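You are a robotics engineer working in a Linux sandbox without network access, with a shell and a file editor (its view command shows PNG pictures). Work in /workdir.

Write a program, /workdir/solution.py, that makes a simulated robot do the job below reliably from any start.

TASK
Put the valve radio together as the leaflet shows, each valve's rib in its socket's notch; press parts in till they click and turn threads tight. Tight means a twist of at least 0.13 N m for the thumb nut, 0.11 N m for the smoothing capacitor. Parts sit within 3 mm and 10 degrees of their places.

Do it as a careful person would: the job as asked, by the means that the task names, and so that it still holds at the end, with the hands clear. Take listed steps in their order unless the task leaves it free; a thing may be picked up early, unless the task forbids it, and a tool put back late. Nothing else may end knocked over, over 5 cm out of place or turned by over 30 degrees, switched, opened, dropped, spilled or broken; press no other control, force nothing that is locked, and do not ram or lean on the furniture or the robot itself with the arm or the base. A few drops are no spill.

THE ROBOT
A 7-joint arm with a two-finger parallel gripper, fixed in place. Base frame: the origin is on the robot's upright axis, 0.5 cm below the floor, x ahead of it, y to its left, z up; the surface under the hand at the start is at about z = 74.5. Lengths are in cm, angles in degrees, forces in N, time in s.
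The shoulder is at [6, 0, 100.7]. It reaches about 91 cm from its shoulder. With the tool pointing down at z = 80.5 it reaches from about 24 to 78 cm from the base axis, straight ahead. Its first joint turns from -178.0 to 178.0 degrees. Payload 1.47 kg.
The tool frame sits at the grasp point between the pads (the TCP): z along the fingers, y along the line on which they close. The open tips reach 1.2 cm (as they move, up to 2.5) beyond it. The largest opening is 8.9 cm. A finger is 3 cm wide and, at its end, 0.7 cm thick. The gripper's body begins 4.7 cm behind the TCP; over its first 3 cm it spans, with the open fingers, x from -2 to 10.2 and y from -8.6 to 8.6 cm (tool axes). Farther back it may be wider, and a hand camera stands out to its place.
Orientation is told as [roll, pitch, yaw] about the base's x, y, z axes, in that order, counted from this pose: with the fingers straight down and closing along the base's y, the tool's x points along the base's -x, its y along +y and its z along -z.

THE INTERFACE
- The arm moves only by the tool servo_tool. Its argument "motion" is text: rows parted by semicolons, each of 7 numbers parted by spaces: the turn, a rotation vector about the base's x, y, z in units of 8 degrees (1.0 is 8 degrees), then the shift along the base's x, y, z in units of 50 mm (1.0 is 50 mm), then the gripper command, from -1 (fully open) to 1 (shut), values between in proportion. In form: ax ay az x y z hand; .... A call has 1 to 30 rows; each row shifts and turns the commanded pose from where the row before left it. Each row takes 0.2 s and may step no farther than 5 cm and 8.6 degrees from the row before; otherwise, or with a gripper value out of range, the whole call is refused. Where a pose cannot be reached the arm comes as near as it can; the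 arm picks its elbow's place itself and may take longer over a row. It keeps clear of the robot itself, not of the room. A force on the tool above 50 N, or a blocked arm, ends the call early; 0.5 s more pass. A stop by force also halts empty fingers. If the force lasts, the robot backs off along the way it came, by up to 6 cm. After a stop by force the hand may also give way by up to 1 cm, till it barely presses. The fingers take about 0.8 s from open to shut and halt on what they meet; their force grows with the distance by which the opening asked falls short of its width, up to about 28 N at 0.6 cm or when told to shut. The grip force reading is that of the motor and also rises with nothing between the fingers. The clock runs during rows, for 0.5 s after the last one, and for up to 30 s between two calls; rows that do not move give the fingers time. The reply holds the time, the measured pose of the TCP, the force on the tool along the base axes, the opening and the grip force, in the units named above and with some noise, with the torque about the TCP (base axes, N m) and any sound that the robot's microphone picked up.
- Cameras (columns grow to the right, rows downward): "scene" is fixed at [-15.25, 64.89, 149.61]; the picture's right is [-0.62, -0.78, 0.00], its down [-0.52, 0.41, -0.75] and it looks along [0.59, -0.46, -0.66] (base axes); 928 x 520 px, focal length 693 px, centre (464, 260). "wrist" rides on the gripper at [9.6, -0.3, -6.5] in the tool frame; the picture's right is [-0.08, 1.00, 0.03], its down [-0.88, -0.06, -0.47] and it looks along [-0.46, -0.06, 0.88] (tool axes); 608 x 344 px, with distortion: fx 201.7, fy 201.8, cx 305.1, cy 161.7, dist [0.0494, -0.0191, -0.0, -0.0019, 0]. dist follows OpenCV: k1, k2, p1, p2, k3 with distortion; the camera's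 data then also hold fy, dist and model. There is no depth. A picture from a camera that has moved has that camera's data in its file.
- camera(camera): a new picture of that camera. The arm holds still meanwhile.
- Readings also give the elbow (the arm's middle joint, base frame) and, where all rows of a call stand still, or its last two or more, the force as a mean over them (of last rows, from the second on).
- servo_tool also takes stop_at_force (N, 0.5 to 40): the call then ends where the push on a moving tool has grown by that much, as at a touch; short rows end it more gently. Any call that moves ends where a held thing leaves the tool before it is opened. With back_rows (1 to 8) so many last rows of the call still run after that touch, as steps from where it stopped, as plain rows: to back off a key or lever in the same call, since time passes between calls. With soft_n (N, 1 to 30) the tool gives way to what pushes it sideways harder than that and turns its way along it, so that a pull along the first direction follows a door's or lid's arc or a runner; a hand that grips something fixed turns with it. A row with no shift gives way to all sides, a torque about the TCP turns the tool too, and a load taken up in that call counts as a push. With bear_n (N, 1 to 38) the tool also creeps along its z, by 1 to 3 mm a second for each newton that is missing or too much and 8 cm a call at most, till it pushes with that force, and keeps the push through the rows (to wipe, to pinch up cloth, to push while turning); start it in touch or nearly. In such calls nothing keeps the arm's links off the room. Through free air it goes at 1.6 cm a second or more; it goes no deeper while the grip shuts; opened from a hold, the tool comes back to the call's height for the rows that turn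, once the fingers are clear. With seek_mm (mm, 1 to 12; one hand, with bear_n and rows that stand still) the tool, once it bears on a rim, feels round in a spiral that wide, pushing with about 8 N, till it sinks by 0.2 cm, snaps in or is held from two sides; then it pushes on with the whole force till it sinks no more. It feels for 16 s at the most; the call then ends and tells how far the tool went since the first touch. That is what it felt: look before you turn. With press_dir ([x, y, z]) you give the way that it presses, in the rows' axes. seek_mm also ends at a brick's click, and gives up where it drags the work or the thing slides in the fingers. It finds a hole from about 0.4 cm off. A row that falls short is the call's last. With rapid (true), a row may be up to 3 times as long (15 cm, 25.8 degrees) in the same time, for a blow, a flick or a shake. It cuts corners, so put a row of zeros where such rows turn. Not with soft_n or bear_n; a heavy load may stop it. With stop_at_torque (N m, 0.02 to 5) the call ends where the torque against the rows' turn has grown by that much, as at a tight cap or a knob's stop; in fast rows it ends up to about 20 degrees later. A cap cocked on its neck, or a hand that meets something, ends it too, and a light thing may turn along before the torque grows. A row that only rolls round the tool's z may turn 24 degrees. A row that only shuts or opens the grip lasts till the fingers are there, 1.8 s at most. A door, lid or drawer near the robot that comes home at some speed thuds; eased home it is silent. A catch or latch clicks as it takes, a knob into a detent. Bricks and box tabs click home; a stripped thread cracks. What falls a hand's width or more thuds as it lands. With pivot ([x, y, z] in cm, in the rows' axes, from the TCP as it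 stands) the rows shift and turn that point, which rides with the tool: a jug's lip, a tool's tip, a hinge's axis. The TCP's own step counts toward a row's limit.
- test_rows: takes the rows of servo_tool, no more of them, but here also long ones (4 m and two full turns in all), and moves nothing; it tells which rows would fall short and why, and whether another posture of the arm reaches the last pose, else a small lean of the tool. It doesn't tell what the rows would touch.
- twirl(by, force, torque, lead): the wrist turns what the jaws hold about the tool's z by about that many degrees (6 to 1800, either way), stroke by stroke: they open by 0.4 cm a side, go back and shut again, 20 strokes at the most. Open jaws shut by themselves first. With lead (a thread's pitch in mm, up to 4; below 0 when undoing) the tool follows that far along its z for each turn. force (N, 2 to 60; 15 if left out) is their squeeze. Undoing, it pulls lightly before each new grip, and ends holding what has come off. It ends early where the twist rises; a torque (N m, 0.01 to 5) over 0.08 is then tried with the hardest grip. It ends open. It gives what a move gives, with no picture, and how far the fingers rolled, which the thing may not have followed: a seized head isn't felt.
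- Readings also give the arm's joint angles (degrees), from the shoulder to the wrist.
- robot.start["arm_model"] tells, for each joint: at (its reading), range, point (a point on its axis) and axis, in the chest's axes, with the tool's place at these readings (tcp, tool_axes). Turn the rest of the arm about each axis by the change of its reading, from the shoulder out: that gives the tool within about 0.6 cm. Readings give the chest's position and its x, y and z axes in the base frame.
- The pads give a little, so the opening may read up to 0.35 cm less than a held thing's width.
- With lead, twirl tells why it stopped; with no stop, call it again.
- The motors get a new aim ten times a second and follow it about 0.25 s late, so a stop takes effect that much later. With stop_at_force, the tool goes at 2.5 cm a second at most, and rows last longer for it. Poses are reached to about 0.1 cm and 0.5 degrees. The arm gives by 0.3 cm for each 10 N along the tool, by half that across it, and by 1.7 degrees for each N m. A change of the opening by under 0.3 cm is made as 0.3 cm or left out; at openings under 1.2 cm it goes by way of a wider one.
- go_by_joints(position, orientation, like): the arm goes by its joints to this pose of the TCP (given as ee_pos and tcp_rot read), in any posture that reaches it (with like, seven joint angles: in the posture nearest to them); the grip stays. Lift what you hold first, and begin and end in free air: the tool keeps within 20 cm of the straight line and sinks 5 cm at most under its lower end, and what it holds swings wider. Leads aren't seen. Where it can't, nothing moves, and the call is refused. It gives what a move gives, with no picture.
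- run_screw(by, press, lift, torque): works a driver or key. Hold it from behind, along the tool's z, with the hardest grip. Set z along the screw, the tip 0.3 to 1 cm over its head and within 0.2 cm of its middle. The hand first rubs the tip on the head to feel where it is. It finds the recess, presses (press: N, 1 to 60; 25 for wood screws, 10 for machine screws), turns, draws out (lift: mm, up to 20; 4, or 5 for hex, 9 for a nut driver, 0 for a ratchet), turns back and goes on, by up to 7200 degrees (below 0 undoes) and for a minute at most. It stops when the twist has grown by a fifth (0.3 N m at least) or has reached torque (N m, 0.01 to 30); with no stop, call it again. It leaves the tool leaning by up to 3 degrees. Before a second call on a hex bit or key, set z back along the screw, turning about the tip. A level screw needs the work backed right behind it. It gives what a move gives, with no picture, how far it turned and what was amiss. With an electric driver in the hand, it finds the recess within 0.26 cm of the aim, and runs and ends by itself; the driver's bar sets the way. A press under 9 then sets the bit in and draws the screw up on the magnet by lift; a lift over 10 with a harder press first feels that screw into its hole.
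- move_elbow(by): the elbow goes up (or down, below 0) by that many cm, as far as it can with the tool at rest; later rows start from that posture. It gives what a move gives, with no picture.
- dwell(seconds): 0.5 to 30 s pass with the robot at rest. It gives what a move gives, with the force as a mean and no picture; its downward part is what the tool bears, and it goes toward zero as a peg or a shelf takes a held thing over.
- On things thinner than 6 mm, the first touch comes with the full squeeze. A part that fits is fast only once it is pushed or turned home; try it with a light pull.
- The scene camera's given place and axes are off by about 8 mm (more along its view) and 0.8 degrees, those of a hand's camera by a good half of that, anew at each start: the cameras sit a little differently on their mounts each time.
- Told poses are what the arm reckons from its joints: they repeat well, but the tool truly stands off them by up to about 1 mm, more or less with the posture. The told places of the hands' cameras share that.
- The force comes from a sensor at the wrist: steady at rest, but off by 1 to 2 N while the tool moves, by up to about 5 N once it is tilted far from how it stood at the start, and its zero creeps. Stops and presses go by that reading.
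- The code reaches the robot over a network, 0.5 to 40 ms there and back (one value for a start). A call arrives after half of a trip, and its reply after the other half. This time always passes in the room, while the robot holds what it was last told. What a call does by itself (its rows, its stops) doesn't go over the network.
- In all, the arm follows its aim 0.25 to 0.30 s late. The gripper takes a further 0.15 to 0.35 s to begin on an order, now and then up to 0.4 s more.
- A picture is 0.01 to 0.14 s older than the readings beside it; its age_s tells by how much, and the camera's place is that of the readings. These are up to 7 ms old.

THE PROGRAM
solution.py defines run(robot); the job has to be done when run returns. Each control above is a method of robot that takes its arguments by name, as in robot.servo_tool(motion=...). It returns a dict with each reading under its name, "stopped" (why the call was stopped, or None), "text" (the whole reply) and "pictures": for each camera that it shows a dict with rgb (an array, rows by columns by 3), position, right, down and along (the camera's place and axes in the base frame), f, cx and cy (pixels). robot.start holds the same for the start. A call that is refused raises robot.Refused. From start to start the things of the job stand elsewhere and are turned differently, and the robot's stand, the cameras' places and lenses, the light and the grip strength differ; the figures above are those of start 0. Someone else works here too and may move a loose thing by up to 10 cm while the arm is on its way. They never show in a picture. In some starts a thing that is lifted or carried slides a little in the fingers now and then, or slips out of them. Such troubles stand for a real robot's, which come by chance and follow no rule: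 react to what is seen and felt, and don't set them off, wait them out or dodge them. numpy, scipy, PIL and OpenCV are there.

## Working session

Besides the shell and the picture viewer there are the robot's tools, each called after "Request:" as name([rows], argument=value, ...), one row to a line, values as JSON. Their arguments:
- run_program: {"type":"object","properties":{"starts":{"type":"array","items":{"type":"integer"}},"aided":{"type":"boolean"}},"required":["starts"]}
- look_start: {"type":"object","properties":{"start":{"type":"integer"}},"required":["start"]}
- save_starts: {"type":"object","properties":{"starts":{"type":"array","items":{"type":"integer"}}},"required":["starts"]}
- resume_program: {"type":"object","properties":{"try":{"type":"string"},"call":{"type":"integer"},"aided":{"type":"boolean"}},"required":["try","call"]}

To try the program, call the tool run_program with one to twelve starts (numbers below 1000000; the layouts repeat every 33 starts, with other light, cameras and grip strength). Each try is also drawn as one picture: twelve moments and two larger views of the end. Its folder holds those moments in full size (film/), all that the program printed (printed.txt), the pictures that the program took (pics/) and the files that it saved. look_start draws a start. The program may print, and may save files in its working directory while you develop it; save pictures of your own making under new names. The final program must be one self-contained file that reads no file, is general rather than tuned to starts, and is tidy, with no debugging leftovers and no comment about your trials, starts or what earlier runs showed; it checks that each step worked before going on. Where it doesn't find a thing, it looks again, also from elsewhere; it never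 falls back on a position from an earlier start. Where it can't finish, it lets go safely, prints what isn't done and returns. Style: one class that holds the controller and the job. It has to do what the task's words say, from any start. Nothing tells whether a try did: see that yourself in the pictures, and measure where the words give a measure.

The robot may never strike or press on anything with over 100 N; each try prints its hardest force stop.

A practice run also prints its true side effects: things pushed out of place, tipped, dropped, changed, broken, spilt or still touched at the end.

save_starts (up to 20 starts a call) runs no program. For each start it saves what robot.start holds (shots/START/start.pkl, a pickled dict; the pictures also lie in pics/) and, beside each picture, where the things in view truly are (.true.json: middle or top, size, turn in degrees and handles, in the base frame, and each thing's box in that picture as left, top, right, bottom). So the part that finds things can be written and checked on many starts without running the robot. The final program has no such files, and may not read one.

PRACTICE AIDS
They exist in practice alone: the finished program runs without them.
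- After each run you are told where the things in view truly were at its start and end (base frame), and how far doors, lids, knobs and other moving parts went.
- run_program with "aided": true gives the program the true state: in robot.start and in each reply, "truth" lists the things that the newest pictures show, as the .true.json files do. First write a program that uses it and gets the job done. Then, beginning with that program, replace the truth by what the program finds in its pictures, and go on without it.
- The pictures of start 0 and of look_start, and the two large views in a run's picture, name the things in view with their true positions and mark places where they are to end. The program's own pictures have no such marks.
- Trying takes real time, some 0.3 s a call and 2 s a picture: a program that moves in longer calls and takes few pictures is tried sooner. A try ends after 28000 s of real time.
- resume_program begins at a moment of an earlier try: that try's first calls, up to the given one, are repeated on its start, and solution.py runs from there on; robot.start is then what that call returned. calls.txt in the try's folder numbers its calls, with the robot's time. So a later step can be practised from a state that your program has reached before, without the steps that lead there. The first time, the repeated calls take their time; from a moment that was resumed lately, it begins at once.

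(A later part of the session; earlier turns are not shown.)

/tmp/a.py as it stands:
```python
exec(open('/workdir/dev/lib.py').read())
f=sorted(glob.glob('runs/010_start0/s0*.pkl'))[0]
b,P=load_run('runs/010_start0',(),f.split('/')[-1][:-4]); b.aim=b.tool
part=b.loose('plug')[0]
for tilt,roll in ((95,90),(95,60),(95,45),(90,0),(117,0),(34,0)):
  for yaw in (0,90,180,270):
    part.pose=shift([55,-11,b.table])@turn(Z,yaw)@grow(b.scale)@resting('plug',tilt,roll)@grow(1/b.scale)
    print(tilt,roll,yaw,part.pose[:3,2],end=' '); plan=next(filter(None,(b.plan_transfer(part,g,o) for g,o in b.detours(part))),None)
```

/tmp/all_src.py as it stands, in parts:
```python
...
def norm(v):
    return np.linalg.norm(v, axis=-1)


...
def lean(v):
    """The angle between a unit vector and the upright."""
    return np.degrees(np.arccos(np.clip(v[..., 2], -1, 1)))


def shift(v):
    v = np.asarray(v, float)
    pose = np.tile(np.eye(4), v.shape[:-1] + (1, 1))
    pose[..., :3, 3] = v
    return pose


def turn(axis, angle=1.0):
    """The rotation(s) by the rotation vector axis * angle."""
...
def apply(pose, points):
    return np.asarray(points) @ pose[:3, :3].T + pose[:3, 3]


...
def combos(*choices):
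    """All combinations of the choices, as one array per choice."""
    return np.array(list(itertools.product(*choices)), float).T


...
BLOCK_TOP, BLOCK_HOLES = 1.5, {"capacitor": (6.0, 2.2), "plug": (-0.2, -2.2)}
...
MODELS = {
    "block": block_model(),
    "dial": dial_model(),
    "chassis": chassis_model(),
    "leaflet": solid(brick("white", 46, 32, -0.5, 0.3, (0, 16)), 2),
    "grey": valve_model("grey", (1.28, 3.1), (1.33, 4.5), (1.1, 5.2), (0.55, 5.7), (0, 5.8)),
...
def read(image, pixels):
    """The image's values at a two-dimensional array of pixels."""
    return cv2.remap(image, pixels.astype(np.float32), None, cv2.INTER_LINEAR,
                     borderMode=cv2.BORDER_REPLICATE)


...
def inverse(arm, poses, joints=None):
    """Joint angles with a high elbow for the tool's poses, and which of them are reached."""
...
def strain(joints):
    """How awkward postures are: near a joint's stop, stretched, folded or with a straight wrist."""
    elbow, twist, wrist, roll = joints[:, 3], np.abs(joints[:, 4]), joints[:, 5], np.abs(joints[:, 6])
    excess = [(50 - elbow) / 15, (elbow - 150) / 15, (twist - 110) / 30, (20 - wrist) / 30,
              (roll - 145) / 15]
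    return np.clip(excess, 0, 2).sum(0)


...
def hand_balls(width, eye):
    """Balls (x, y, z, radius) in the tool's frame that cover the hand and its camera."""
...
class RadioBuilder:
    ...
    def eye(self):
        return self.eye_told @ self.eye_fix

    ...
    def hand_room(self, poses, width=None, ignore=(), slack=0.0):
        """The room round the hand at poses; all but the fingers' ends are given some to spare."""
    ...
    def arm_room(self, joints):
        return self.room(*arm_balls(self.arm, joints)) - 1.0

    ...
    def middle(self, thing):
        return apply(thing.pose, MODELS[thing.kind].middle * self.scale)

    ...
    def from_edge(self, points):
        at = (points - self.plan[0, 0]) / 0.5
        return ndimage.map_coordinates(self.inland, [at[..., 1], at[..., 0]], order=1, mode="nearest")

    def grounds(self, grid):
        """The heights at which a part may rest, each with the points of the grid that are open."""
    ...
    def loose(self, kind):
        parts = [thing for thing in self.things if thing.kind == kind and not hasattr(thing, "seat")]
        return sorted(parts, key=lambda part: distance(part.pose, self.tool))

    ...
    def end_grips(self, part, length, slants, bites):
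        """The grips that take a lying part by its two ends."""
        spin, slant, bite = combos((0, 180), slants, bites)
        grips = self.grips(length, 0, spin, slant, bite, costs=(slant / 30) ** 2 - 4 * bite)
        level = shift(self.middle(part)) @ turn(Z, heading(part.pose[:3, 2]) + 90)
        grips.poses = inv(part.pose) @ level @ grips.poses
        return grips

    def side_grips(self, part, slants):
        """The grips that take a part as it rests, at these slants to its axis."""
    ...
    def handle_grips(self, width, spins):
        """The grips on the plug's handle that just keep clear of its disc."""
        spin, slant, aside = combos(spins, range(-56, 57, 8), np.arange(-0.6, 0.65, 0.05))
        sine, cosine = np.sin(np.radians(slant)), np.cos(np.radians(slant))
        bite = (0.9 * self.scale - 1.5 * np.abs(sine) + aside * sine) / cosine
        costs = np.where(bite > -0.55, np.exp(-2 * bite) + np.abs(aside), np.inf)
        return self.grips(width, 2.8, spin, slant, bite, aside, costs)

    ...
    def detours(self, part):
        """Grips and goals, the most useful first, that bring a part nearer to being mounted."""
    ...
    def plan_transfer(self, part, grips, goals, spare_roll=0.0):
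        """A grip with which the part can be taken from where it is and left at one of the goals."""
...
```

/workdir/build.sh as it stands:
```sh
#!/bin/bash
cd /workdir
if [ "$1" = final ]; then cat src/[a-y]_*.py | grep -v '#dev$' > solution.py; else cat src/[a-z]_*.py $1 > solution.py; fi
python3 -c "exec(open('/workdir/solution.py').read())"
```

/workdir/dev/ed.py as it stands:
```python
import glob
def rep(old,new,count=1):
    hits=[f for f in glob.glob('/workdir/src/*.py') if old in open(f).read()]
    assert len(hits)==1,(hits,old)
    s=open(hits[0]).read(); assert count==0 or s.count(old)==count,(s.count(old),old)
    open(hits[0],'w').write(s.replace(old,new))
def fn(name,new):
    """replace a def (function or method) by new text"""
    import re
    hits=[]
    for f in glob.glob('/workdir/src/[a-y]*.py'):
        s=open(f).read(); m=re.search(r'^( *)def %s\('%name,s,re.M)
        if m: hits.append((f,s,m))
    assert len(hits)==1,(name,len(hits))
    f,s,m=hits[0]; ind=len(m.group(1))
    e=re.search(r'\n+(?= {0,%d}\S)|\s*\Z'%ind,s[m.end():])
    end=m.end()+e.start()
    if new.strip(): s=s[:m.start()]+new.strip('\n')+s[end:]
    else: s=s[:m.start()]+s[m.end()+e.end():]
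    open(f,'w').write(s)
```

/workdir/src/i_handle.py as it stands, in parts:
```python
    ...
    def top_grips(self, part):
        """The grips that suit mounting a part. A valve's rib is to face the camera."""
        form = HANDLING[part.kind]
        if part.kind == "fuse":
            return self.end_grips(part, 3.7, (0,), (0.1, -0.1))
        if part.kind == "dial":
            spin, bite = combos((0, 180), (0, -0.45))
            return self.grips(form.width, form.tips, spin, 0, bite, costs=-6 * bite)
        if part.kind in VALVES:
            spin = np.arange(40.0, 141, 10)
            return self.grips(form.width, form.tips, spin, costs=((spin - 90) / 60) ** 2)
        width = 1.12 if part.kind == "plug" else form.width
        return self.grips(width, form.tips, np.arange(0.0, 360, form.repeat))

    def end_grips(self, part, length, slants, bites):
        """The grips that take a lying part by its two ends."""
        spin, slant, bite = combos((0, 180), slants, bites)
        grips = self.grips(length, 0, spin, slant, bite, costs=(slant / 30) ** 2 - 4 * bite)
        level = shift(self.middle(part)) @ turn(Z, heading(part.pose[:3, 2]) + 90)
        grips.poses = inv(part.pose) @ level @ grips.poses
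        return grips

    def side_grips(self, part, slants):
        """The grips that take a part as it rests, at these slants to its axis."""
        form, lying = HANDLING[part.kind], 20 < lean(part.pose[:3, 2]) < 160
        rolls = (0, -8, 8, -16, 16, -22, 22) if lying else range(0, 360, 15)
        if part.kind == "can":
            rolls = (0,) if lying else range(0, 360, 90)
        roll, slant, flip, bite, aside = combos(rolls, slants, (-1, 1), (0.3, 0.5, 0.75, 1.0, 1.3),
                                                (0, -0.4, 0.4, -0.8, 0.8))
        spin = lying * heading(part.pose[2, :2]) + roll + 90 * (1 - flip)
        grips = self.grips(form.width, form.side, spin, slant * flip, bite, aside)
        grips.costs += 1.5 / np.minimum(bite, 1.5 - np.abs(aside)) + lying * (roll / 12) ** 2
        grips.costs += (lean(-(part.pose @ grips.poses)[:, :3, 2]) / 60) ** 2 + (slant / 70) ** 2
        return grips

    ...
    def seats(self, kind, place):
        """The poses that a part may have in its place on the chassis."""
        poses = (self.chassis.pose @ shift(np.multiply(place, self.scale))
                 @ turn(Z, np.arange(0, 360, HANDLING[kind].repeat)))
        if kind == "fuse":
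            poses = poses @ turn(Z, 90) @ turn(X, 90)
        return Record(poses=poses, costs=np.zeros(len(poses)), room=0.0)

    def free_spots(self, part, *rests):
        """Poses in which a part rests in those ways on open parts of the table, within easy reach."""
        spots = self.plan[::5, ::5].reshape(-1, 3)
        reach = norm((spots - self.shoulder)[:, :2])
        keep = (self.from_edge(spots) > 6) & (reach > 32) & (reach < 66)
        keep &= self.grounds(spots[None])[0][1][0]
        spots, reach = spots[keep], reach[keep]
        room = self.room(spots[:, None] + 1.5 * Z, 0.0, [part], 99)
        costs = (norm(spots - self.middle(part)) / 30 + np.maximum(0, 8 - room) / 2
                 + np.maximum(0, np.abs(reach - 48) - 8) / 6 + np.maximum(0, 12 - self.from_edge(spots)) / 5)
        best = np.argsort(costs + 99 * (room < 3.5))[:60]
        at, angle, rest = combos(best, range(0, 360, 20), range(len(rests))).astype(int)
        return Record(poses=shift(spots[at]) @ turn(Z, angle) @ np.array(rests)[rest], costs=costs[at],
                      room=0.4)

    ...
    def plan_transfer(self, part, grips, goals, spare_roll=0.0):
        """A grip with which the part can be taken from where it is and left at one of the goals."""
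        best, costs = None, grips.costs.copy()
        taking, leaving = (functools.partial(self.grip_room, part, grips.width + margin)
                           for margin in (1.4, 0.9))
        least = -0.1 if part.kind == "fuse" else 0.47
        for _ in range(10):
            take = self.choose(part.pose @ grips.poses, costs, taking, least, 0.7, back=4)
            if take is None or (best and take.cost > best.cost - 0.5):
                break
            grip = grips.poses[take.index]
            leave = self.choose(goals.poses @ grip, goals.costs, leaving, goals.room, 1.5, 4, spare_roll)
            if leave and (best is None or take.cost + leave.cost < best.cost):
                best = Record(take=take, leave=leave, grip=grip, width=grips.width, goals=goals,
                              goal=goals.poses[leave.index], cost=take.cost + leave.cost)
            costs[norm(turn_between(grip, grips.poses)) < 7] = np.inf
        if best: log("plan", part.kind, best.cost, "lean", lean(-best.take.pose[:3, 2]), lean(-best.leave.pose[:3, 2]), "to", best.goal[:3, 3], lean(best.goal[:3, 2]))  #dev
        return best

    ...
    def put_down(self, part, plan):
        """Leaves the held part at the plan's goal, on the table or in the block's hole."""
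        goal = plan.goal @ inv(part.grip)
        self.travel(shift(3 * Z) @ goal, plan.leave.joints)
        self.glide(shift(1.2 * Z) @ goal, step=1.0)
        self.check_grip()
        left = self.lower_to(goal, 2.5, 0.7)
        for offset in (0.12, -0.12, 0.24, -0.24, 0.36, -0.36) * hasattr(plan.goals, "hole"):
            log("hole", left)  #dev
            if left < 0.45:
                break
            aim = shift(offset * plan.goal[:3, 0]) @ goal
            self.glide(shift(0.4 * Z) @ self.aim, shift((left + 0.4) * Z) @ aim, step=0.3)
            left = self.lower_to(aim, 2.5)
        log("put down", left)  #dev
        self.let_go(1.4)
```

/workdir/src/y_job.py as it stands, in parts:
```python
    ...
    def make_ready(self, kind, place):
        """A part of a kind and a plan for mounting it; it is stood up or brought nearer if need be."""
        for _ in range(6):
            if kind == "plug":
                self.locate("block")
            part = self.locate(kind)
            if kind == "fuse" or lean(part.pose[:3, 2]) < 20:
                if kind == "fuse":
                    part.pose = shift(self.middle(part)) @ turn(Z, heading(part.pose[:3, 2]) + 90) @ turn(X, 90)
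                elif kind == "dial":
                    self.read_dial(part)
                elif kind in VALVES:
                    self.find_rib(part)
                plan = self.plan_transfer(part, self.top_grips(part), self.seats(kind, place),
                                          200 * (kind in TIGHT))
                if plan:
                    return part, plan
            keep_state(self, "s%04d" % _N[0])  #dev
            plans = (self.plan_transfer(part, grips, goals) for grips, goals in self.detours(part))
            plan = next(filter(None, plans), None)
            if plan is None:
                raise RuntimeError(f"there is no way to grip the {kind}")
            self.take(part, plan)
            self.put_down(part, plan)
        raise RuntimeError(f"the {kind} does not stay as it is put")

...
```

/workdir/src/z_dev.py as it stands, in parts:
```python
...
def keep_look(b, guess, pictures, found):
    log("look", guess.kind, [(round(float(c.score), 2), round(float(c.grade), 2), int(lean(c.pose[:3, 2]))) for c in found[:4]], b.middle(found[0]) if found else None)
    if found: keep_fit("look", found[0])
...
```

```bash
cd /workdir && python3 - <<'EOF'
exec(open('/workdir/dev/ed.py').read())
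rep('''        grips.costs += (lean(-(part.pose @ grips.poses)[:, :3, 2]) / 60) ** 2 + (slant / 70) ** 2
''','')
rep("costs=(slant / 30) ** 2 - 4 * bite","costs=0.4 - 4 * bite")
rep("return Record(poses=poses, costs=np.zeros(len(poses)), room=0.0)","return Record(poses=poses, costs=np.zeros(len(poses)), floor=0.0, room=-0.1)")
fn('free_spots','''
    def free_spots(self, part, stance):
        """Poses in which a part rests, tilted as in a stance, on open table within easy reach."""
        spots = self.plan[::5, ::5].reshape(-1, 3)
        reach = norm((spots - self.shoulder)[:, :2])
        keep = (self.from_edge(spots) > 6) & (reach > 32) & (reach < 66)
        keep &= self.grounds(spots[None])[0][1][0]
        spots, reach = spots[keep], reach[keep]
        room = self.room(spots[:, None] + 1.5 * Z, 0.0, [part], 99)
        faults = [(8 - room) / 2, (np.abs(reach - 48) - 8) / 6, (12 - self.from_edge(spots)) / 5]
        costs = norm(spots - self.middle(part)) / 30 + np.maximum(faults, 0).sum(0)
        costs[room < 3.5] = np.inf
        at, angle = combos(np.argsort(costs)[:80], range(0, 360, 20)).astype(int)
        stance = shift(-stance[:3, 3]) @ stance
        points = apply(stance, MODELS[part.kind].points * self.scale)
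        rest = shift([*-points.mean(0)[:2], -points[:, 2].min()]) @ stance
        return Record(poses=shift(spots[at]) @ turn(Z, angle) @ rest, costs=costs[at],
                      floor=0.0, room=0.35)
''')
fn('detours','''
    def rightings(self, part):
        """Grips and goals, the best first, that stand a part up where it is easily taken."""
        tilt = lean(part.pose[:3, 2])
        if part.kind == "plug":
            block = self.loose("block")[0]
            place = np.multiply((*BLOCK_HOLES["plug"], BLOCK_TOP - 0.85), self.scale)
            hole = Record(poses=block.pose @ shift(place) @ turn(Z, np.arange(0, 360, 10)),
                          costs=np.zeros(36), floor=BLOCK_TOP * self.scale, room=0.0)
            yield self.handle_grips(1.12, (0, 180)), hole
            if tilt < 60:
                yield self.handle_grips(2.15, (90, 270)), hole
            for way in (-34, 34):
                yield self.side_grips(part, range(55, 100, 7)), self.free_spots(part, turn(X, way))
        elif part.kind != "fuse":
            slants = (0, 15, 30, 45) if tilt < 20 else range(30, 66, 7)
            yield self.side_grips(part, slants), self.free_spots(part, np.eye(4))

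    def plan_detour(self, part):
        """A plan for standing a part up, or else for laying it where that can be done."""
        spots, open_ = self.free_spots(part, part.pose), part.kind == "fuse"
        for grips, goals in self.rightings(part):
            plan = self.plan_transfer(part, grips, goals)
            if plan:
                return plan
            costs = self.grip_costs(part, grips, goals)
            if costs.min() < np.inf and not np.any(open_):
                poses = spots.poses @ grips.poses[costs.argmin()]
                joints, reached = inverse(self.arm, poses @ shift(-4 * Z))
                open_ = reached & (strain(joints) < 0.5) & (self.arm_room(joints) > 3)
                open_ &= self.hand_room(poses, grips.width + 2, [part], 9) > 1.5
        spots.costs += np.where(open_, 0, 20)
        choices = [self.side_grips(part, range(50, 141, 10))] * (part.kind != "fuse")
        choices += [self.end_grips(part, range(-40, 41, 10))] * (part.kind in ("fuse", "can"))
        return next(filter(None, (self.plan_transfer(part, grips, spots) for grips in choices)), None)

    def grip_costs(self, part, grips, goals):
        """The grips' costs, by how the tool leans and clears the ground at the part and the goals."""
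        balls, costs = hand_balls(grips.width + 1.4, self.eye[:3, 3]), grips.costs
        for pose, floor in ((part.pose, 0.12), (goals.poses[0], goals.floor + 0.05)):
            tools = pose @ grips.poses
            lowest = (tools[:, 2, :3] @ balls[:, :3].T + tools[:, 2, 3:] - balls[:, 3]).min(1)
            tilt = lean(-tools[:, :3, 2])
            costs = np.where((lowest > self.table + floor) & (tilt < 72), costs + (tilt / 55) ** 2, np.inf)
        return costs
''')
rep("best, costs = None, grips.costs.copy()","best, costs = None, self.grip_costs(part, grips, goals)")
rep("self.end_grips(part, 3.7, (0,), (0.1, -0.1))","self.end_grips(part, (0,))")
rep("def end_grips(self, part, length, slants, bites):","def end_grips(self, part, slants):")
rep("""combos((0, 180), slants, bites)
""","""combos((0, 180), slants, (0.1, -0.1))
        length = np.ptp(MODELS[part.kind].points[:, 2])
""")
rep("""            plans = (self.plan_transfer(part, grips, goals) for grips, goals in self.detours(part))
            plan = next(filter(None, plans), None)
""","""            plan = self.plan_detour(part)
""")
rep('* hasattr(plan.goals, "hole")','* bool(plan.goals.floor)')
rep("least = -0.1 if part.kind == \"fuse\" else 0.47","least = -0.1 if part.kind == \"fuse\" else 0.4")
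rep('''b.middle(found[0]) if found else None)''','''b.middle(found[0]) if found else None, found[0].pose[2, :3] if found and guess.kind == "plug" else "")''')
rep("for c in found[:4]]","for c in found[:2]]")
EOF
sed -i 's/plan=next.*/plan=b.plan_detour(part)/; s/(0,90,180,270)/(90,180)/' /tmp/a.py; time python3 /tmp/a.py; ./build.sh
```

```text
95 90 90 [ 1.   -0.   -0.09] plan plug 4.79 lean 15.0 15.0 to [ 48.63 -37.32  75.88] 95.0
95 90 180 [ 0.    1.   -0.09] plan plug 4.74 lean 15.0 15.0 to [ 40.81 -43.64  75.88] 95.0
95 60 90 [ 1.   -0.   -0.09] plan plug 23.83 lean 5.0 5.0 to [58.63 -9.82 75.91] 95.0
95 60 180 [ 0.    1.   -0.09] plan plug 23.53 lean 5.0 5.0 to [ 57.16 -11.92  75.91] 95.0
95 45 90 [ 1.   -0.   -0.09] plan plug 23.92 lean 15.0 15.0 to [58.36 -9.35 75.88] 95.0
95 45 180 [ 0.    1.   -0.09] plan plug 23.64 lean 15.0 15.0 to [ 57.7  -11.83  75.88] 95.0
90 0 90 [ 1. -0.  0.] plan plug 5.28 lean 7.0 49.0 to [57.46 -9.53 74.62] 34.0
90 0 180 [0. 1. 0.] plan plug 5.54 lean 7.0 49.0 to [57.46 -9.53 74.62] 34.0
117 0 90 [ 0.89 -0.   -0.45] plan plug 4.03 lean 3.0 3.0 to [59.9  -8.97 76.36] 117.0
117 0 180 [ 0.    0.89 -0.45] plan plug 9.36 lean 20.0 63.0 to [57.46 -9.53 74.62] 34.0
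34 0 90 [ 0.56 -0.    0.83] plan plug 1.22 lean 34.0 0.0 to [ 38.91 -18.52  75.19] 0.0
34 0 180 [0.   0.56 0.83] plan plug 1.25 lean 34.0 0.0 to [ 38.91 -18.52  75.19] 0.0
real	0m21.122s
user	0m22.080s
sys	0m0.148s
```

Request:
run_program(starts=[13,14,15,16,17,18,20,21], aided=true)

```text
start 13: the program ran to its end; ended at 924 s after 503 calls; force stops 0; side effects: none; picture: runs/012_start13/film.png
truly, at the start (base frame, cm): radio chassis middle [42.2, 11.3, 79.2], turned -94.0 degrees; round shield middle [50.6, 32.9, 77.8], turned -51.0 degrees; round shield middle [43.2, 49.9, 77.8], turned 141.0 degrees; dial plate middle [43.0, -28.1, 75.9], turned 1.0 degrees; grey radio valve middle [52.8, 42.5, 75.8], turned -165.0 degrees; grey radio valve middle [62.8, 14.8, 75.8], turned 100.0 degrees; red radio valve middle [71.4, 32.2, 75.9], turned -88.0 degrees; gold radio valve middle [66.6, 54.7, 76.1], turned -35.0 degrees; clear radio valve middle [62.5, 25.2, 76.2], turned -18.0 degrees; square coil can middle [62.5, 39.9, 76.0], turned -159.0 degrees; cream knob middle [54.7, 52.9, 75.4], turned -122.0 degrees; thumb nut middle [28.1, 10.8, 75.1], turned 73.0 degrees; square coil can middle [34.9, 34.6, 76.0], turned -38.0 degrees; cream knob middle [46.9, 57.9, 75.4], turned 81.0 degrees; thumb nut middle [41.6, -40.4, 75.1], turned 163.0 degrees; smoothing capacitor middle [56.1, -9.2, 75.9], turned 48.0 degrees
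truly, at the end (base frame, cm): radio chassis middle [42.2, 11.2, 79.2], turned -94.0 degrees; round shield middle [53.9, 31.7, 76.4], turned -112.0 degrees; round shield middle [49.9, 25.2, 81.7], turned 136.0 degrees; dial plate middle [36.3, 15.6, 82.1], turned -94.0 degrees; grey radio valve middle [52.8, 42.5, 75.8], turned -165.0 degrees; grey radio valve middle [62.2, 11.0, 75.8], turned -161.0 degrees; red radio valve middle [71.4, 32.2, 75.9], turned -88.0 degrees; gold radio valve middle [66.6, 54.7, 76.1], turned -35.0 degrees; clear radio valve middle [63.5, 25.7, 76.2], turned -10.0 degrees; square coil can middle [62.5, 39.9, 76.0], turned -159.0 degrees; cream knob middle [36.8, 22.4, 83.5], turned 165.0 degrees; thumb nut middle [37.1, 27.1, 82.9], turned 154.0 degrees; square coil can middle [34.8, 34.5, 76.0], turned -38.0 degrees; cream knob middle [46.9, 57.9, 75.4], turned 81.0 degrees; thumb nut middle [41.6, -40.4, 75.1], turned 163.0 degrees; smoothing capacitor middle [42.6, 9.8, 81.9], turned -123.0 degrees
real 778 cpu 53

start 14: the program crashed; ended at 371 s after 277 calls; force stops 0; side effects: gram can0 is still touched; picture: runs/012_start14/film.png
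truly, at the start (base frame, cm): radio chassis middle [46.5, 21.2, 79.0], turned -67.0 degrees; round shield middle [25.9, 48.4, 77.7], turned -139.0 degrees; round shield middle [42.2, 46.4, 77.7], turned -157.0 degrees; dial plate middle [68.7, -7.6, 76.1], turned 47.0 degrees; grey radio valve middle [26.8, 25.0, 75.8], turned 108.0 degrees; grey radio valve middle [60.0, 30.3, 75.8], turned 176.0 degrees; red radio valve middle [28.7, 40.4, 75.9], turned -167.0 degrees; gold radio valve middle [14.1, 50.6, 76.1], turned 64.0 degrees; clear radio valve middle [17.5, 42.9, 76.2], turned 63.0 degrees; square coil can middle [22.0, 37.4, 76.0], turned 30.0 degrees; cream knob middle [51.0, -6.7, 75.5], turned 23.0 degrees; thumb nut middle [54.6, -13.2, 75.2], turned -95.0 degrees; square coil can middle [50.0, 63.6, 76.0], turned 44.0 degrees; cream knob middle [31.6, 59.8, 75.5], turned 108.0 degrees; thumb nut middle [38.9, 58.4, 75.2], turned 104.0 degrees; smoothing capacitor middle [76.3, 9.9, 75.9], turned -70.0 degrees
truly, at the end (base frame, cm): radio chassis middle [46.5, 21.2, 79.0], turned -67.0 degrees; round shield middle [25.9, 48.4, 77.7], turned -139.0 degrees; round shield middle [47.0, 36.4, 81.5], turned -163.0 degrees; dial plate middle [68.7, -7.6, 76.1], turned 47.0 degrees; grey radio valve middle [26.8, 25.0, 75.8], turned 108.0 degrees; grey radio valve middle [64.0, 23.7, 77.3], turned -107.0 degrees; red radio valve middle [28.7, 40.4, 75.9], turned -167.0 degrees; gold radio valve middle [14.1, 50.6, 76.1], turned 64.0 degrees; clear radio valve middle [17.5, 42.9, 76.2], turned 63.0 degrees; square coil can middle [41.1, 46.5, 84.0], turned -56.0 degrees; cream knob middle [51.0, -6.7, 75.5], turned 23.0 degrees; thumb nut middle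 [54.6, -13.2, 75.2], turned -95.0 degrees; square coil can middle [50.0, 63.6, 76.0], turned 44.0 degrees; cream knob middle [31.6, 59.8, 75.5], turned 108.0 degrees; thumb nut middle [38.9, 58.4, 75.2], turned 104.0 degrees; smoothing capacitor middle [76.3, 9.9, 75.9], turned -70.0 degrees
es[-1].tolist(),
       ~~~~~~~~~~~~^^^^^^^^^^^^^^^^^^^^^^^^^^^^^^^^^^^^^^^^^^^^^^
                    orientation=angles.tolist(), like=b.tolist()):
                    ^^^^^^^^^^^^^^^^^^^^^^^^^^^^^^^^^^^^^^^^^^^^^
  File "solution.py", line 876, in command
    raise RuntimeError(f"{control} was refused: {refusal}") from refusal
RuntimeError: go_by_joints was refused: it found no way there; nothing moved

During handling of the above exception, another exception occurred:

Traceback (most recent call last):
  File "solution.py", line 874, in command
    self.state = getattr(self.robot, control)(**arguments)
                 ~~~~~~~~~~~~~~~~~~~~~~~~~~~~^^^^^^^^^^^^^
  File "solution.py", line 1705, in call
    r = getattr(s._r, n)(**k)
Refused: it found no way there; nothing moved

The above exception was the direct cause of the following exception:

Traceback (most recent call last):
  File "solution.py", line 1720, in run
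    b.build(); log("end"); print("real %.0f cpu %.0f" % (_tm.time() - _T0, _tm.process_time()))
    ~~~~~~~^^
  File "solution.py", line 1680, in build
    self.recover()
    ~~~~~~~~~~~~^^
  File "solution.py", line 1665, in recover
    self.put_down(part, Record(goal=spots.poses[leave.index], goals=spots, leave=leave))
    ~~~~~~~~~~~~~^^^^^^^^^^^^^^^^^^^^^^^^^^^^^^^^^^^^^^^^^^^^^^^^^^^^^^^^^^^^^^^^^^^^^^^
  File "solution.py", line 1542, in put_down
    self.travel(shift(3 * Z) @ goal, plan.leave.joints)
    ~~~~~~~~~~~^^^^^^^^^^^^^^^^^^^^^^^^^^^^^^^^^^^^^^^^
  File "solution.py", line 978, in travel
    self.swing(a, b)
    ~~~~~~~~~~^^^^^^
  File "solution.py", line 959, in swing
    if self.command("go_by_joints", position=places[-1].tolist(),
       ~~~~~~~~~~~~^^^^^^^^^^^^^^^^^^^^^^^^^^^^^^^^^^^^^^^^^^^^^^
  File "solution.py", line 876, in command
    raise RuntimeError(f"{control} was refused: {refusal}") from refusal
RuntimeError: go_by_joints was refused: it found no way there; nothing moved

start 15: the program ran to its end; ended at 1189 s after 705 calls; force stops 0; side effects: none; picture: runs/012_start15/film.png
truly, at the start (base frame, cm): radio chassis middle [44.4, 21.3, 78.7], turned -76.0 degrees; round shield middle [54.8, 49.8, 77.3], turned 3.0 degrees; round shield middle [33.8, 58.5, 77.3], turned -174.0 degrees; dial plate middle [48.5, -13.7, 75.5], turned 18.0 degrees; grey radio valve middle [56.6, 42.0, 75.4], turned 8.0 degrees; grey radio valve middle [59.9, 33.7, 75.3], turned 2.0 degrees; red radio valve middle [39.9, 52.5, 75.5], turned 123.0 degrees; gold radio valve middle [30.2, 42.9, 75.7], turned 175.0 degrees; clear radio valve middle [45.9, 46.0, 75.8], turned 89.0 degrees; square coil can middle [27.5, 68.0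, 75.6], turned -77.0 degrees; cream knob middle [43.7, -3.7, 75.0], turned -59.0 degrees; thumb nut middle [61.4, 56.9, 74.7], turned -60.0 degrees; square coil can middle [27.8, 57.3, 75.6], turned 87.0 degrees; cream knob middle [37.5, 44.4, 75.0], turned 117.0 degrees; thumb nut middle [35.1, -3.5, 74.7], turned -102.0 degrees; smoothing capacitor middle [59.3, 23.6, 75.5], turned -88.0 degrees
truly, at the end (base frame, cm): radio chassis middle [44.4, 21.3, 78.7], turned -76.0 degrees; round shield middle [47.3, 36.6, 81.2], turned -36.0 degrees; round shield middle [33.8, 58.5, 77.3], turned -174.0 degrees; dial plate middle [37.6, 23.6, 81.5], turned -76.0 degrees; grey radio valve middle [59.9, 33.7, 75.3], turned 2.0 degrees; red radio valve middle [39.9, 52.5, 75.5], turned 123.0 degrees; gold radio valve middle [30.2, 42.9, 75.7], turned 175.0 degrees; clear radio valve middle [45.9, 46.0, 75.8], turned 89.0 degrees; square coil can middle [27.5, 68.0, 75.6], turned -77.0 degrees; cream knob middle [43.7, -3.7, 75.0], turned -59.0 degrees; thumb nut middle [61.4, 56.9, 74.7], turned -60.0 degrees; square coil can middle [42.1, 32.1, 81.0], turned 105.0 degrees; cream knob middle [36.0, 29.9, 82.9], turned 41.0 degrees; thumb nut middle [34.8, 34.4, 82.4], turned 71.0 degrees; smoothing capacitor middle [45.2, 20.1, 81.4], turned 87.0 degrees; voltage link middle [46.5, 14.8, 79.7], turned 104.0 degrees
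real 950 cpu 79

start 16: the program crashed; ended at 394 s after 272 calls; force stops 0; side effects: gram can0 is still touched; picture: runs/012_start16/film.png
truly, at the start (base frame, cm): radio chassis middle [42.9, 3.3, 78.0], turned -102.0 degrees; round shield middle [64.1, 25.9, 76.6], turned -100.0 degrees; round shield middle [38.3, 49.6, 76.6], turned 32.0 degrees; dial plate middle [47.2, -41.7, 74.8], turned -13.0 degrees; grey radio valve middle [60.0, 13.6, 74.6], turned -147.0 degrees; grey radio valve middle [76.7, 16.3, 74.6], turned -91.0 degrees; red radio valve middle [45.6, 28.0, 74.7], turned -18.0 degrees; gold radio valve middle [29.6, 6.2, 74.9], turned -10.0 degrees; clear radio valve middle [54.8, 26.3, 75.0], turned 6.0 degrees; square coil can middle [51.1, 37.4, 74.8], turned -19.0 degrees; cream knob middle [27.3, -14.2, 74.3], turned 74.0 degrees; thumb nut middle [58.5, 34.1, 73.9], turned 29.0 degrees; square coil can middle [63.5, 42.5, 74.8], turned -6.0 degrees; cream knob middle [54.6, -9.6, 74.3], turned -146.0 degrees; thumb nut middle [42.8, 34.5, 73.9], turned 176.0 degrees; smoothing capacitor middle [52.7, -21.6, 74.7], turned -114.0 degrees
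truly, at the end (base frame, cm): radio chassis middle [42.9, 3.3, 78.0], turned -102.0 degrees; round shield middle [52.3, 15.9, 80.5], turned -122.0 degrees; round shield middle [38.3, 49.6, 76.6], turned 32.0 degrees; dial plate middle [47.2, -41.7, 74.8], turned -13.0 degrees; grey radio valve middle [57.1, 12.4, 74.7], turned 23.0 degrees; grey radio valve middle [76.7, 16.3, 74.6], turned -91.0 degrees; red radio valve middle [45.6, 28.0, 74.7], turned -18.0 degrees; gold radio valve middle [29.6, 6.2, 74.9], turned -10.0 degrees; clear radio valve middle [54.8, 26.3, 75.0], turned 6.0 degrees; square coil can middle [48.7, 38.3, 82.7], turned -89.0 degrees; cream knob middle [27.3, -14.2, 74.3], turned 74.0 degrees; thumb nut middle [58.5, 34.1, 73.9], turned 29.0 degrees; square coil can middle [63.5, 42.5, 74.8], turned -6.0 degrees; cream knob middle [54.6, -9.6, 74.3], turned -146.0 degrees; thumb nut middle [42.8, 34.5, 73.9], turned 176.0 degrees; smoothing capacitor middle [52.7, -21.6, 74.7], turned -114.0 degrees
es[-1].tolist(),
       ~~~~~~~~~~~~^^^^^^^^^^^^^^^^^^^^^^^^^^^^^^^^^^^^^^^^^^^^^^
                    orientation=angles.tolist(), like=b.tolist()):
                    ^^^^^^^^^^^^^^^^^^^^^^^^^^^^^^^^^^^^^^^^^^^^^
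  File "solution.py", line 876, in command
    raise RuntimeError(f"{control} was refused: {refusal}") from refusal
RuntimeError: go_by_joints was refused: it found no way there; nothing moved

During handling of the above exception, another exception occurred:

Traceback (most recent call last):
  File "solution.py", line 874, in command
    self.state = getattr(self.robot, control)(**arguments)
                 ~~~~~~~~~~~~~~~~~~~~~~~~~~~~^^^^^^^^^^^^^
  File "solution.py", line 1705, in call
    r = getattr(s._r, n)(**k)
Refused: it found no way there; nothing moved

The above exception was the direct cause of the following exception:

Traceback (most recent call last):
  File "solution.py", line 1720, in run
    b.build(); log("end"); print("real %.0f cpu %.0f" % (_tm.time() - _T0, _tm.process_time()))
    ~~~~~~~^^
  File "solution.py", line 1680, in build
    self.recover()
    ~~~~~~~~~~~~^^
  File "solution.py", line 1665, in recover
    self.put_down(part, Record(goal=spots.poses[leave.index], goals=spots, leave=leave))
    ~~~~~~~~~~~~~^^^^^^^^^^^^^^^^^^^^^^^^^^^^^^^^^^^^^^^^^^^^^^^^^^^^^^^^^^^^^^^^^^^^^^^
  File "solution.py", line 1542, in put_down
    self.travel(shift(3 * Z) @ goal, plan.leave.joints)
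    ~~~~~~~~~~~^^^^^^^^^^^^^^^^^^^^^^^^^^^^^^^^^^^^^^^^
  File "solution.py", line 978, in travel
    self.swing(a, b)
    ~~~~~~~~~~^^^^^^
  File "solution.py", line 959, in swing
    if self.command("go_by_joints", position=places[-1].tolist(),
       ~~~~~~~~~~~~^^^^^^^^^^^^^^^^^^^^^^^^^^^^^^^^^^^^^^^^^^^^^^
  File "solution.py", line 876, in command
    raise RuntimeError(f"{control} was refused: {refusal}") from refusal
RuntimeError: go_by_joints was refused: it found no way there; nothing moved

start 17: the program ran to its end; ended at 1181 s after 704 calls; force stops 0; side effects: none; picture: runs/012_start17/film.png
truly, at the start (base frame, cm): radio chassis middle [33.1, 33.1, 77.7], turned -55.0 degrees; round shield middle [4.1, 69.5, 76.4], turned -154.0 degrees; round shield middle [0.8, 57.4, 76.4], turned 144.0 degrees; dial plate middle [58.3, 8.4, 74.6], turned 36.0 degrees; grey radio valve middle [27.1, 63.2, 74.3], turned -131.0 degrees; grey radio valve middle [35.9, 64.1, 74.3], turned -116.0 degrees; red radio valve middle [17.1, 57.8, 74.5], turned -105.0 degrees; gold radio valve middle [41.5, 50.4, 74.7], turned -177.0 degrees; clear radio valve middle [35.6, 76.6, 74.8], turned 100.0 degrees; square coil can middle [16.4, 71.1, 74.6], turned 114.0 degrees; cream knob middle [9.2, 46.3, 74.1], turned 55.0 degrees; thumb nut middle [50.6, 39.8, 73.7], turned 100.0 degrees; square coil can middle [16.6, 49.8, 74.6], turned 127.0 degrees; cream knob middle [11.6, 55.5, 74.1], turned 100.0 degrees; thumb nut middle [54.0, -4.5, 73.7], turned -174.0 degrees; smoothing capacitor middle [64.7, 27.8, 74.5], turned 121.0 degrees
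truly, at the end (base frame, cm): radio chassis middle [33.1, 33.2, 77.7], turned -55.0 degrees; round shield middle [4.1, 69.5, 76.4], turned -154.0 degrees; round shield middle [30.4, 48.7, 80.3], turned 89.0 degrees; dial plate middle [25.9, 33.0, 80.6], turned -55.0 degrees; grey radio valve middle [23.1, 53.1, 76.0], turned -5.0 degrees; grey radio valve middle [35.9, 64.1, 74.3], turned -116.0 degrees; red radio valve middle [17.3, 57.8, 74.5], turned -105.0 degrees; gold radio valve middle [41.5, 50.4, 74.7], turned -177.0 degrees; clear radio valve middle [35.6, 76.6, 74.8], turned 100.0 degrees; square coil can middle [16.4, 71.1, 74.6], turned 114.0 degrees; cream knob middle [22.2, 38.4, 82.0], turned 40.0 degrees; thumb nut middle [19.5, 42.2, 81.4], turned -8.0 degrees; square coil can middle [27.2, 42.6, 80.0], turned -55.0 degrees; cream knob middle [11.6, 55.5, 74.1], turned 100.0 degrees; thumb nut middle [54.0, -4.5, 73.7], turned -174.0 degrees; smoothing capacitor middle [34.3, 32.3, 80.4], turned 131.0 degrees
real 948 cpu 73

start 18: the program crashed; ended at 8 s after 10 calls; force stops 0; side effects: none; picture: runs/012_start18/film.png
truly, at the start (base frame, cm): radio chassis middle [47.8, -11.1, 79.3], turned -85.0 degrees; round shield middle [37.6, 16.0, 77.9], turned -142.0 degrees; round shield middle [71.5, 1.2, 77.9], turned 19.0 degrees; dial plate middle [48.8, -48.3, 76.2], turned 11.0 degrees; grey radio valve middle [72.5, 22.9, 76.0], turned -105.0 degrees; grey radio valve middle [62.6, 16.2, 75.9], turned 180.0 degrees; red radio valve middle [39.5, 32.4, 76.1], turned -79.0 degrees; gold radio valve middle [68.2, -7.9, 76.3], turned -42.0 degrees; clear radio valve middle [51.2, 28.4, 76.4], turned 11.0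 degrees; square coil can middle [37.9, 26.2, 76.2], turned 110.0 degrees; cream knob middle [45.4, 16.0, 75.6], turned -139.0 degrees; thumb nut middle [60.4, -15.3, 75.3], turned -65.0 degrees; square coil can middle [56.8, 15.0, 76.2], turned 74.0 degrees; cream knob middle [49.4, 19.4, 75.6], turned -171.0 degrees; thumb nut middle [68.8, -35.5, 75.3], turned 30.0 degrees; smoothing capacitor middle [66.1, -26.2, 76.1], turned -119.0 degrees
truly, at the end (base frame, cm): radio chassis middle [47.8, -11.1, 79.3], turned -85.0 degrees; round shield middle [37.6, 16.0, 77.9], turned -142.0 degrees; round shield middle [71.5, 1.2, 77.9], turned 19.0 degrees; dial plate middle [48.8, -48.3, 76.2], turned 11.0 degrees; grey radio valve middle [72.5, 22.9, 76.0], turned -105.0 degrees; grey radio valve middle [62.6, 16.2, 75.9], turned 180.0 degrees; red radio valve middle [39.5, 32.4, 76.1], turned -79.0 degrees; gold radio valve middle [68.2, -7.9, 76.3], turned -42.0 degrees; clear radio valve middle [51.2, 28.4, 76.4], turned 11.0 degrees; square coil can middle [37.9, 26.2, 76.2], turned 110.0 degrees; cream knob middle [45.4, 16.0, 75.6], turned -139.0 degrees; thumb nut middle [60.4, -15.3, 75.3], turned -65.0 degrees; square coil can middle [56.8, 15.0, 76.2], turned 74.0 degrees; cream knob middle [49.4, 19.4, 75.6], turned -171.0 degrees; thumb nut middle [68.8, -35.5, 75.3], turned 30.0 degrees; smoothing capacitor middle [66.1, -26.2, 76.1], turned -119.0 degrees
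Traceback (most recent call last):
  File "solution.py", line 874, in command
    self.state = getattr(self.robot, control)(**arguments)
                 ~~~~~~~~~~~~~~~~~~~~~~~~~~~~^^^^^^^^^^^^^
  File "solution.py", line 1705, in call
    r = getattr(s._r, n)(**k)
Refused: it found no way there; nothing moved

The above exception was the direct cause of the following exception:

Traceback (most recent call last):
  File "solution.py", line 1720, in run
    b.build(); log("end"); print("real %.0f cpu %.0f" % (_tm.time() - _T0, _tm.process_time()))
    ~~~~~~~^^
  File "solution.py", line 1668, in build
    self.find_chassis()
    ~~~~~~~~~~~~~~~~~^^
  File "solution.py", line 1078, in find_chassis
    pictures += [self.look_at(self.spot_at(radius, bearing), 44) for bearing in bearings]
                 ~~~~~~~~~~~~^^^^^^^^^^^^^^^^^^^^^^^^^^^^^^^^^^^
  File "solution.py", line 1020, in look_at
    self.travel(choice.pose, choice.joints)
    ~~~~~~~~~~~^^^^^^^^^^^^^^^^^^^^^^^^^^^^
  File "solution.py", line 978, in travel
    self.swing(a, b)
    ~~~~~~~~~~^^^^^^
  File "solution.py", line 959, in swing
    if self.command("go_by_joints", position=places[-1].tolist(),
       ~~~~~~~~~~~~^^^^^^^^^^^^^^^^^^^^^^^^^^^^^^^^^^^^^^^^^^^^^^
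  File "solution.py", line 876, in command
    raise RuntimeError(f"{control} was refused: {refusal}") from refusal
RuntimeError: go_by_joints was refused: it found no way there; nothing moved

start 20: the program ran to its end; ended at 1221 s after 685 calls; force stops 0; side effects: none; picture: runs/012_start20/film.png
truly, at the start (base frame, cm): radio chassis middle [36.8, -19.2, 78.7], turned -92.0 degrees; round shield middle [40.4, 20.8, 77.3], turned -121.0 degrees; round shield middle [57.1, 0.4, 77.3], turned 46.0 degrees; dial plate middle [35.4, -60.9, 75.5], turned -26.0 degrees; grey radio valve middle [27.8, 28.9, 75.2], turned 62.0 degrees; grey radio valve middle [23.3, 6.9, 75.2], turned 55.0 degrees; red radio valve middle [51.3, 8.5, 75.3], turned -7.0 degrees; gold radio valve middle [55.3, -10.1, 75.6], turned -85.0 degrees; clear radio valve middle [59.7, 20.0, 75.7], turned 166.0 degrees; square coil can middle [41.2, 8.6, 75.4], turned -46.0 degrees; cream knob middle [33.5, 5.8, 74.9], turned -72.0 degrees; thumb nut middle [22.7, -26.2, 74.5], turned 23.0 degrees; square coil can middle [51.4, 19.7, 75.4], turned -79.0 degrees; cream knob middle [27.7, 16.4, 74.9], turned 36.0 degrees; thumb nut middle [24.5, -47.9, 74.5], turned -108.0 degrees; smoothing capacitor middle [52.7, -23.5, 75.3], turned 145.0 degrees
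truly, at the end (base frame, cm): radio chassis middle [36.8, -19.2, 78.7], turned -92.0 degrees; round shield middle [44.2, -4.7, 81.3], turned -132.0 degrees; round shield middle [60.0, -2.6, 75.8], turned 37.0 degrees; dial plate middle [30.7, -15.0, 81.7], turned -92.0 degrees; grey radio valve middle [27.8, 28.9, 75.2], turned 62.0 degrees; red radio valve middle [51.3, 8.5, 75.3], turned -7.0 degrees; gold radio valve middle [55.2, -10.2, 75.6], turned -87.0 degrees; clear radio valve middle [59.7, 20.0, 75.7], turned 166.0 degrees; square coil can middle [37.7, -7.7, 81.2], turned -92.0 degrees; cream knob middle [30.9, -8.0, 83.1], turned 155.0 degrees; thumb nut middle [31.1, -3.2, 82.5], turned -2.0 degrees; square coil can middle [51.4, 19.7, 75.4], turned -79.0 degrees; cream knob middle [27.7, 16.4, 74.9], turned 36.0 degrees; thumb nut middle [24.5, -47.9, 74.5], turned -108.0 degrees; smoothing capacitor middle [37.2, -20.7, 81.5], turned -125.0 degrees; voltage link middle [37.0, -26.3, 79.8], turned -92.0 degrees
real 981 cpu 66

start 21: the program crashed; ended at 26 s after 21 calls; force stops 0; side effects: none; picture: runs/012_start21/film.png
truly, at the start (base frame, cm): radio chassis middle [41.9, -3.9, 79.6], turned -98.0 degrees; round shield middle [46.4, 39.1, 78.2], turned -42.0 degrees; round shield middle [74.4, 28.3, 78.2], turned -55.0 degrees; dial plate middle [44.1, -42.3, 76.4], turned 5.0 degrees; grey radio valve middle [58.4, -11.3, 76.2], turned -39.0 degrees; grey radio valve middle [27.3, 7.9, 76.1], turned 43.0 degrees; red radio valve middle [60.6, 15.9, 76.3], turned -9.0 degrees; gold radio valve middle [59.6, 27.4, 76.5], turned 108.0 degrees; clear radio valve middle [50.0, 18.0, 76.6], turned -49.0 degrees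; square coil can middle [40.2, 31.4, 76.4], turned 174.0 degrees; cream knob middle [27.3, -27.4, 75.8], turned 29.0 degrees; thumb nut middle [55.1, 39.4, 75.5], turned 165.0 degrees; square coil can middle [34.8, 36.8, 76.4], turned 8.0 degrees; cream knob middle [39.2, 42.4, 75.8], turned -110.0 degrees; thumb nut middle [39.8, -50.0, 75.5], turned 39.0 degrees; smoothing capacitor middle [53.5, -27.9, 76.3], turned 135.0 degrees
truly, at the end (base frame, cm): radio chassis middle [41.9, -3.9, 79.6], turned -98.0 degrees; round shield middle [46.4, 39.1, 78.2], turned -42.0 degrees; round shield middle [74.4, 28.3, 78.2], turned -55.0 degrees; dial plate middle [44.1, -42.3, 76.4], turned 5.0 degrees; grey radio valve middle [58.4, -11.3, 76.2], turned -39.0 degrees; grey radio valve middle [27.3, 7.9, 76.1], turned 43.0 degrees; red radio valve middle [60.6, 15.9, 76.3], turned -9.0 degrees; gold radio valve middle [59.6, 27.4, 76.5], turned 108.0 degrees; clear radio valve middle [50.0, 18.0, 76.6], turned -49.0 degrees; square coil can middle [40.2, 31.4, 76.4], turned 174.0 degrees; cream knob middle [27.3, -27.4, 75.8], turned 29.0 degrees; thumb nut middle [55.1, 39.4, 75.5], turned 165.0 degrees; square coil can middle [34.8, 36.8, 76.4], turned 8.0 degrees; cream knob middle [39.2, 42.4, 75.8], turned -110.0 degrees; thumb nut middle [39.8, -50.0, 75.5], turned 39.0 degrees; smoothing capacitor middle [53.5, -27.9, 76.3], turned 135.0 degrees
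Traceback (most recent call last):
  File "solution.py", line 874, in command
    self.state = getattr(self.robot, control)(**arguments)
                 ~~~~~~~~~~~~~~~~~~~~~~~~~~~~^^^^^^^^^^^^^
  File "solution.py", line 1705, in call
    r = getattr(s._r, n)(**k)
Refused: it found no way there; nothing moved

The above exception was the direct cause of the following exception:

Traceback (most recent call last):
  File "solution.py", line 1720, in run
    b.build(); log("end"); print("real %.0f cpu %.0f" % (_tm.time() - _T0, _tm.process_time()))
    ~~~~~~~^^
  File "solution.py", line 1668, in build
    self.find_chassis()
    ~~~~~~~~~~~~~~~~~^^
  File "solution.py", line 1091, in find_chassis
    fronts = [self.look_at(apply(pose, (side * 4, 14, 8)), 42, along - 90 + side * 25, 40)
              ~~~~~~~~~~~~^^^^^^^^^^^^^^^^^^^^^^^^^^^^^^^^^^^^^^^^^^^^^^^^^^^^^^^^^^^^^^^^
  File "solution.py", line 1020, in look_at
    self.travel(choice.pose, choice.joints)
    ~~~~~~~~~~~^^^^^^^^^^^^^^^^^^^^^^^^^^^^
  File "solution.py", line 978, in travel
    self.swing(a, b)
    ~~~~~~~~~~^^^^^^
  File "solution.py", line 959, in swing
    if self.command("go_by_joints", position=places[-1].tolist(),
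       ~~~~~~~~~~~~^^^^^^^^^^^^^^^^^^^^^^^^^^^^^^^^^^^^^^^^^^^^^^
  File "solution.py", line 876, in command
    raise RuntimeError(f"{control} was refused: {refusal}") from refusal
RuntimeError: go_by_joints was refused: it found no way there; nothing moved
```

```bash
cd /workdir && for s in 13 14 15 16 17 18 20 21; do echo "== $s"; grep -E "TROUBLE|POSTURE|DONE|missing|forget" runs/012_start$s/log.txt | sed -E "s/\[\('mount.*\('(\w+)', [0-9]+\), \('(\w+)', [0-9]+\)\]/<\1,\2/; s/^\[([0-9]+) [0-9\/]*\]/\1/; s/\.[0-9]+//g; s/ +/ /g" | cut -c1-130 | tr '\n' '|'; echo; done
```

```text
== 13
100 missing []|131 TROUBLE the fingers met something beside the grey <make_ready,take|145 TROUBLE the fingers met something beside the grey <make_ready,take|213 DONE shield False|228 TROUBLE a move was stopped: stopped in row 3: the held thing left the tool; the commanded pose is now the measured one <rise,g|240 TROUBLE the can has been moved <make_ready,take|299 DONE capacitor True|331 DONE fuse True|391 DONE plug True|422 DONE dial False|465 DONE nut True|503 DONE knob True|
== 14
5 POSTURE [ 0 0 0 83 14 107 -142] [ 16 0 -16 83 14 107 -142]|110 missing []|174 TROUBLE the valve's rib was not seen <make_ready,find_rib|202 TROUBLE the valve's rib was not seen <make_ready,find_rib|242 DONE shield False|275 TROUBLE go_by_joints was refused: it found no way there; nothing moved <swing,command|
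== 15
117 missing ['gold', 'shield', 'can']|173 DONE grey True|213 DONE shield False|341 POSTURE [ 41 -1 -0. 121 0. 49 27] [ 26 -1 15. 122. 0 49 26]|356 DONE can True|412 DONE capacitor True|444 TROUBLE the fuse has been moved [('mount', 1639), ('take', 1508)]|545 TROUBLE the fuse has been moved [('mount', 1639), ('take', 1508)]|605 DONE plug True|635 DONE dial False|677 DONE nut True|705 DONE knob True|
== 16
142 POSTURE [ 65 3. -0 133 -20 32 151] [ 50 2 15 134 -22 33. 152. ]|147 missing ['grey']|163 TROUBLE a move was stopped: stopped in row 3: the held thing left the tool; the commanded pose is now the measured one <rise,g|171 TROUBLE there is no way to grip the grey [('mount', 1637), ('make_ready', 1578)]|211 DONE shield False|270 TROUBLE go_by_joints was refused: it found no way there; nothing moved <swing,command|
== 17
32 POSTURE [ 49 -0 0 132 2 50 14] [ 32. -0 17 131 3 50 14]|35 POSTURE [ 50 -0 -0 133. -4 47 109] [ 30 -1 19 133 -4 47. 109]|150 missing ['fuse']|216 TROUBLE the valve's rib was not seen <make_ready,find_rib|244 TROUBLE the valve's rib was not seen <make_ready,find_rib|284 DONE shield False|342 TROUBLE go_by_joints was refused: it found no way there; nothing moved <swing,command|382 DONE can True|437 DONE capacitor True|492 POSTURE [ 13 -1 0 149 -6 19 -79] [-10 -1 23 149 -5 19 -80]|498 TROUBLE the fuse has been moved [('mount', 1639), ('take', 1508)]|503 POSTURE [ 16 -1 -0 148 27 27 19] [ -5 -1 21 148 28 27 18]|509 TROUBLE the fuse has been moved [('mount', 1639), ('take', 1508)]|593 DONE plug True|623 DONE dial False|664 DONE nut True|704 DONE knob True|
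== 18

== 20
108 POSTURE [ -65 -2. 0 124 15 42 -144] [ -42 -2 -22 124 13 42 -143]|114 missing []|171 DONE grey True|228 POSTURE [ 35 -2 0. 144 -1 35 90] [ 19. -2 16 144 -0 35 89]|263 DONE shield False|279 TROUBLE go_by_joints was refused: it found no way there; nothing moved <swing,command|325 DONE can False|457 DONE capacitor True|467 TROUBLE the fuse has been moved [('mount', 1639), ('take', 1508)]|478 TROUBLE the fuse has been moved [('mount', 1639), ('take', 1508)]|570 DONE plug True|598 DONE dial False|641 DONE nut True|685 DONE knob True|
== 21
```

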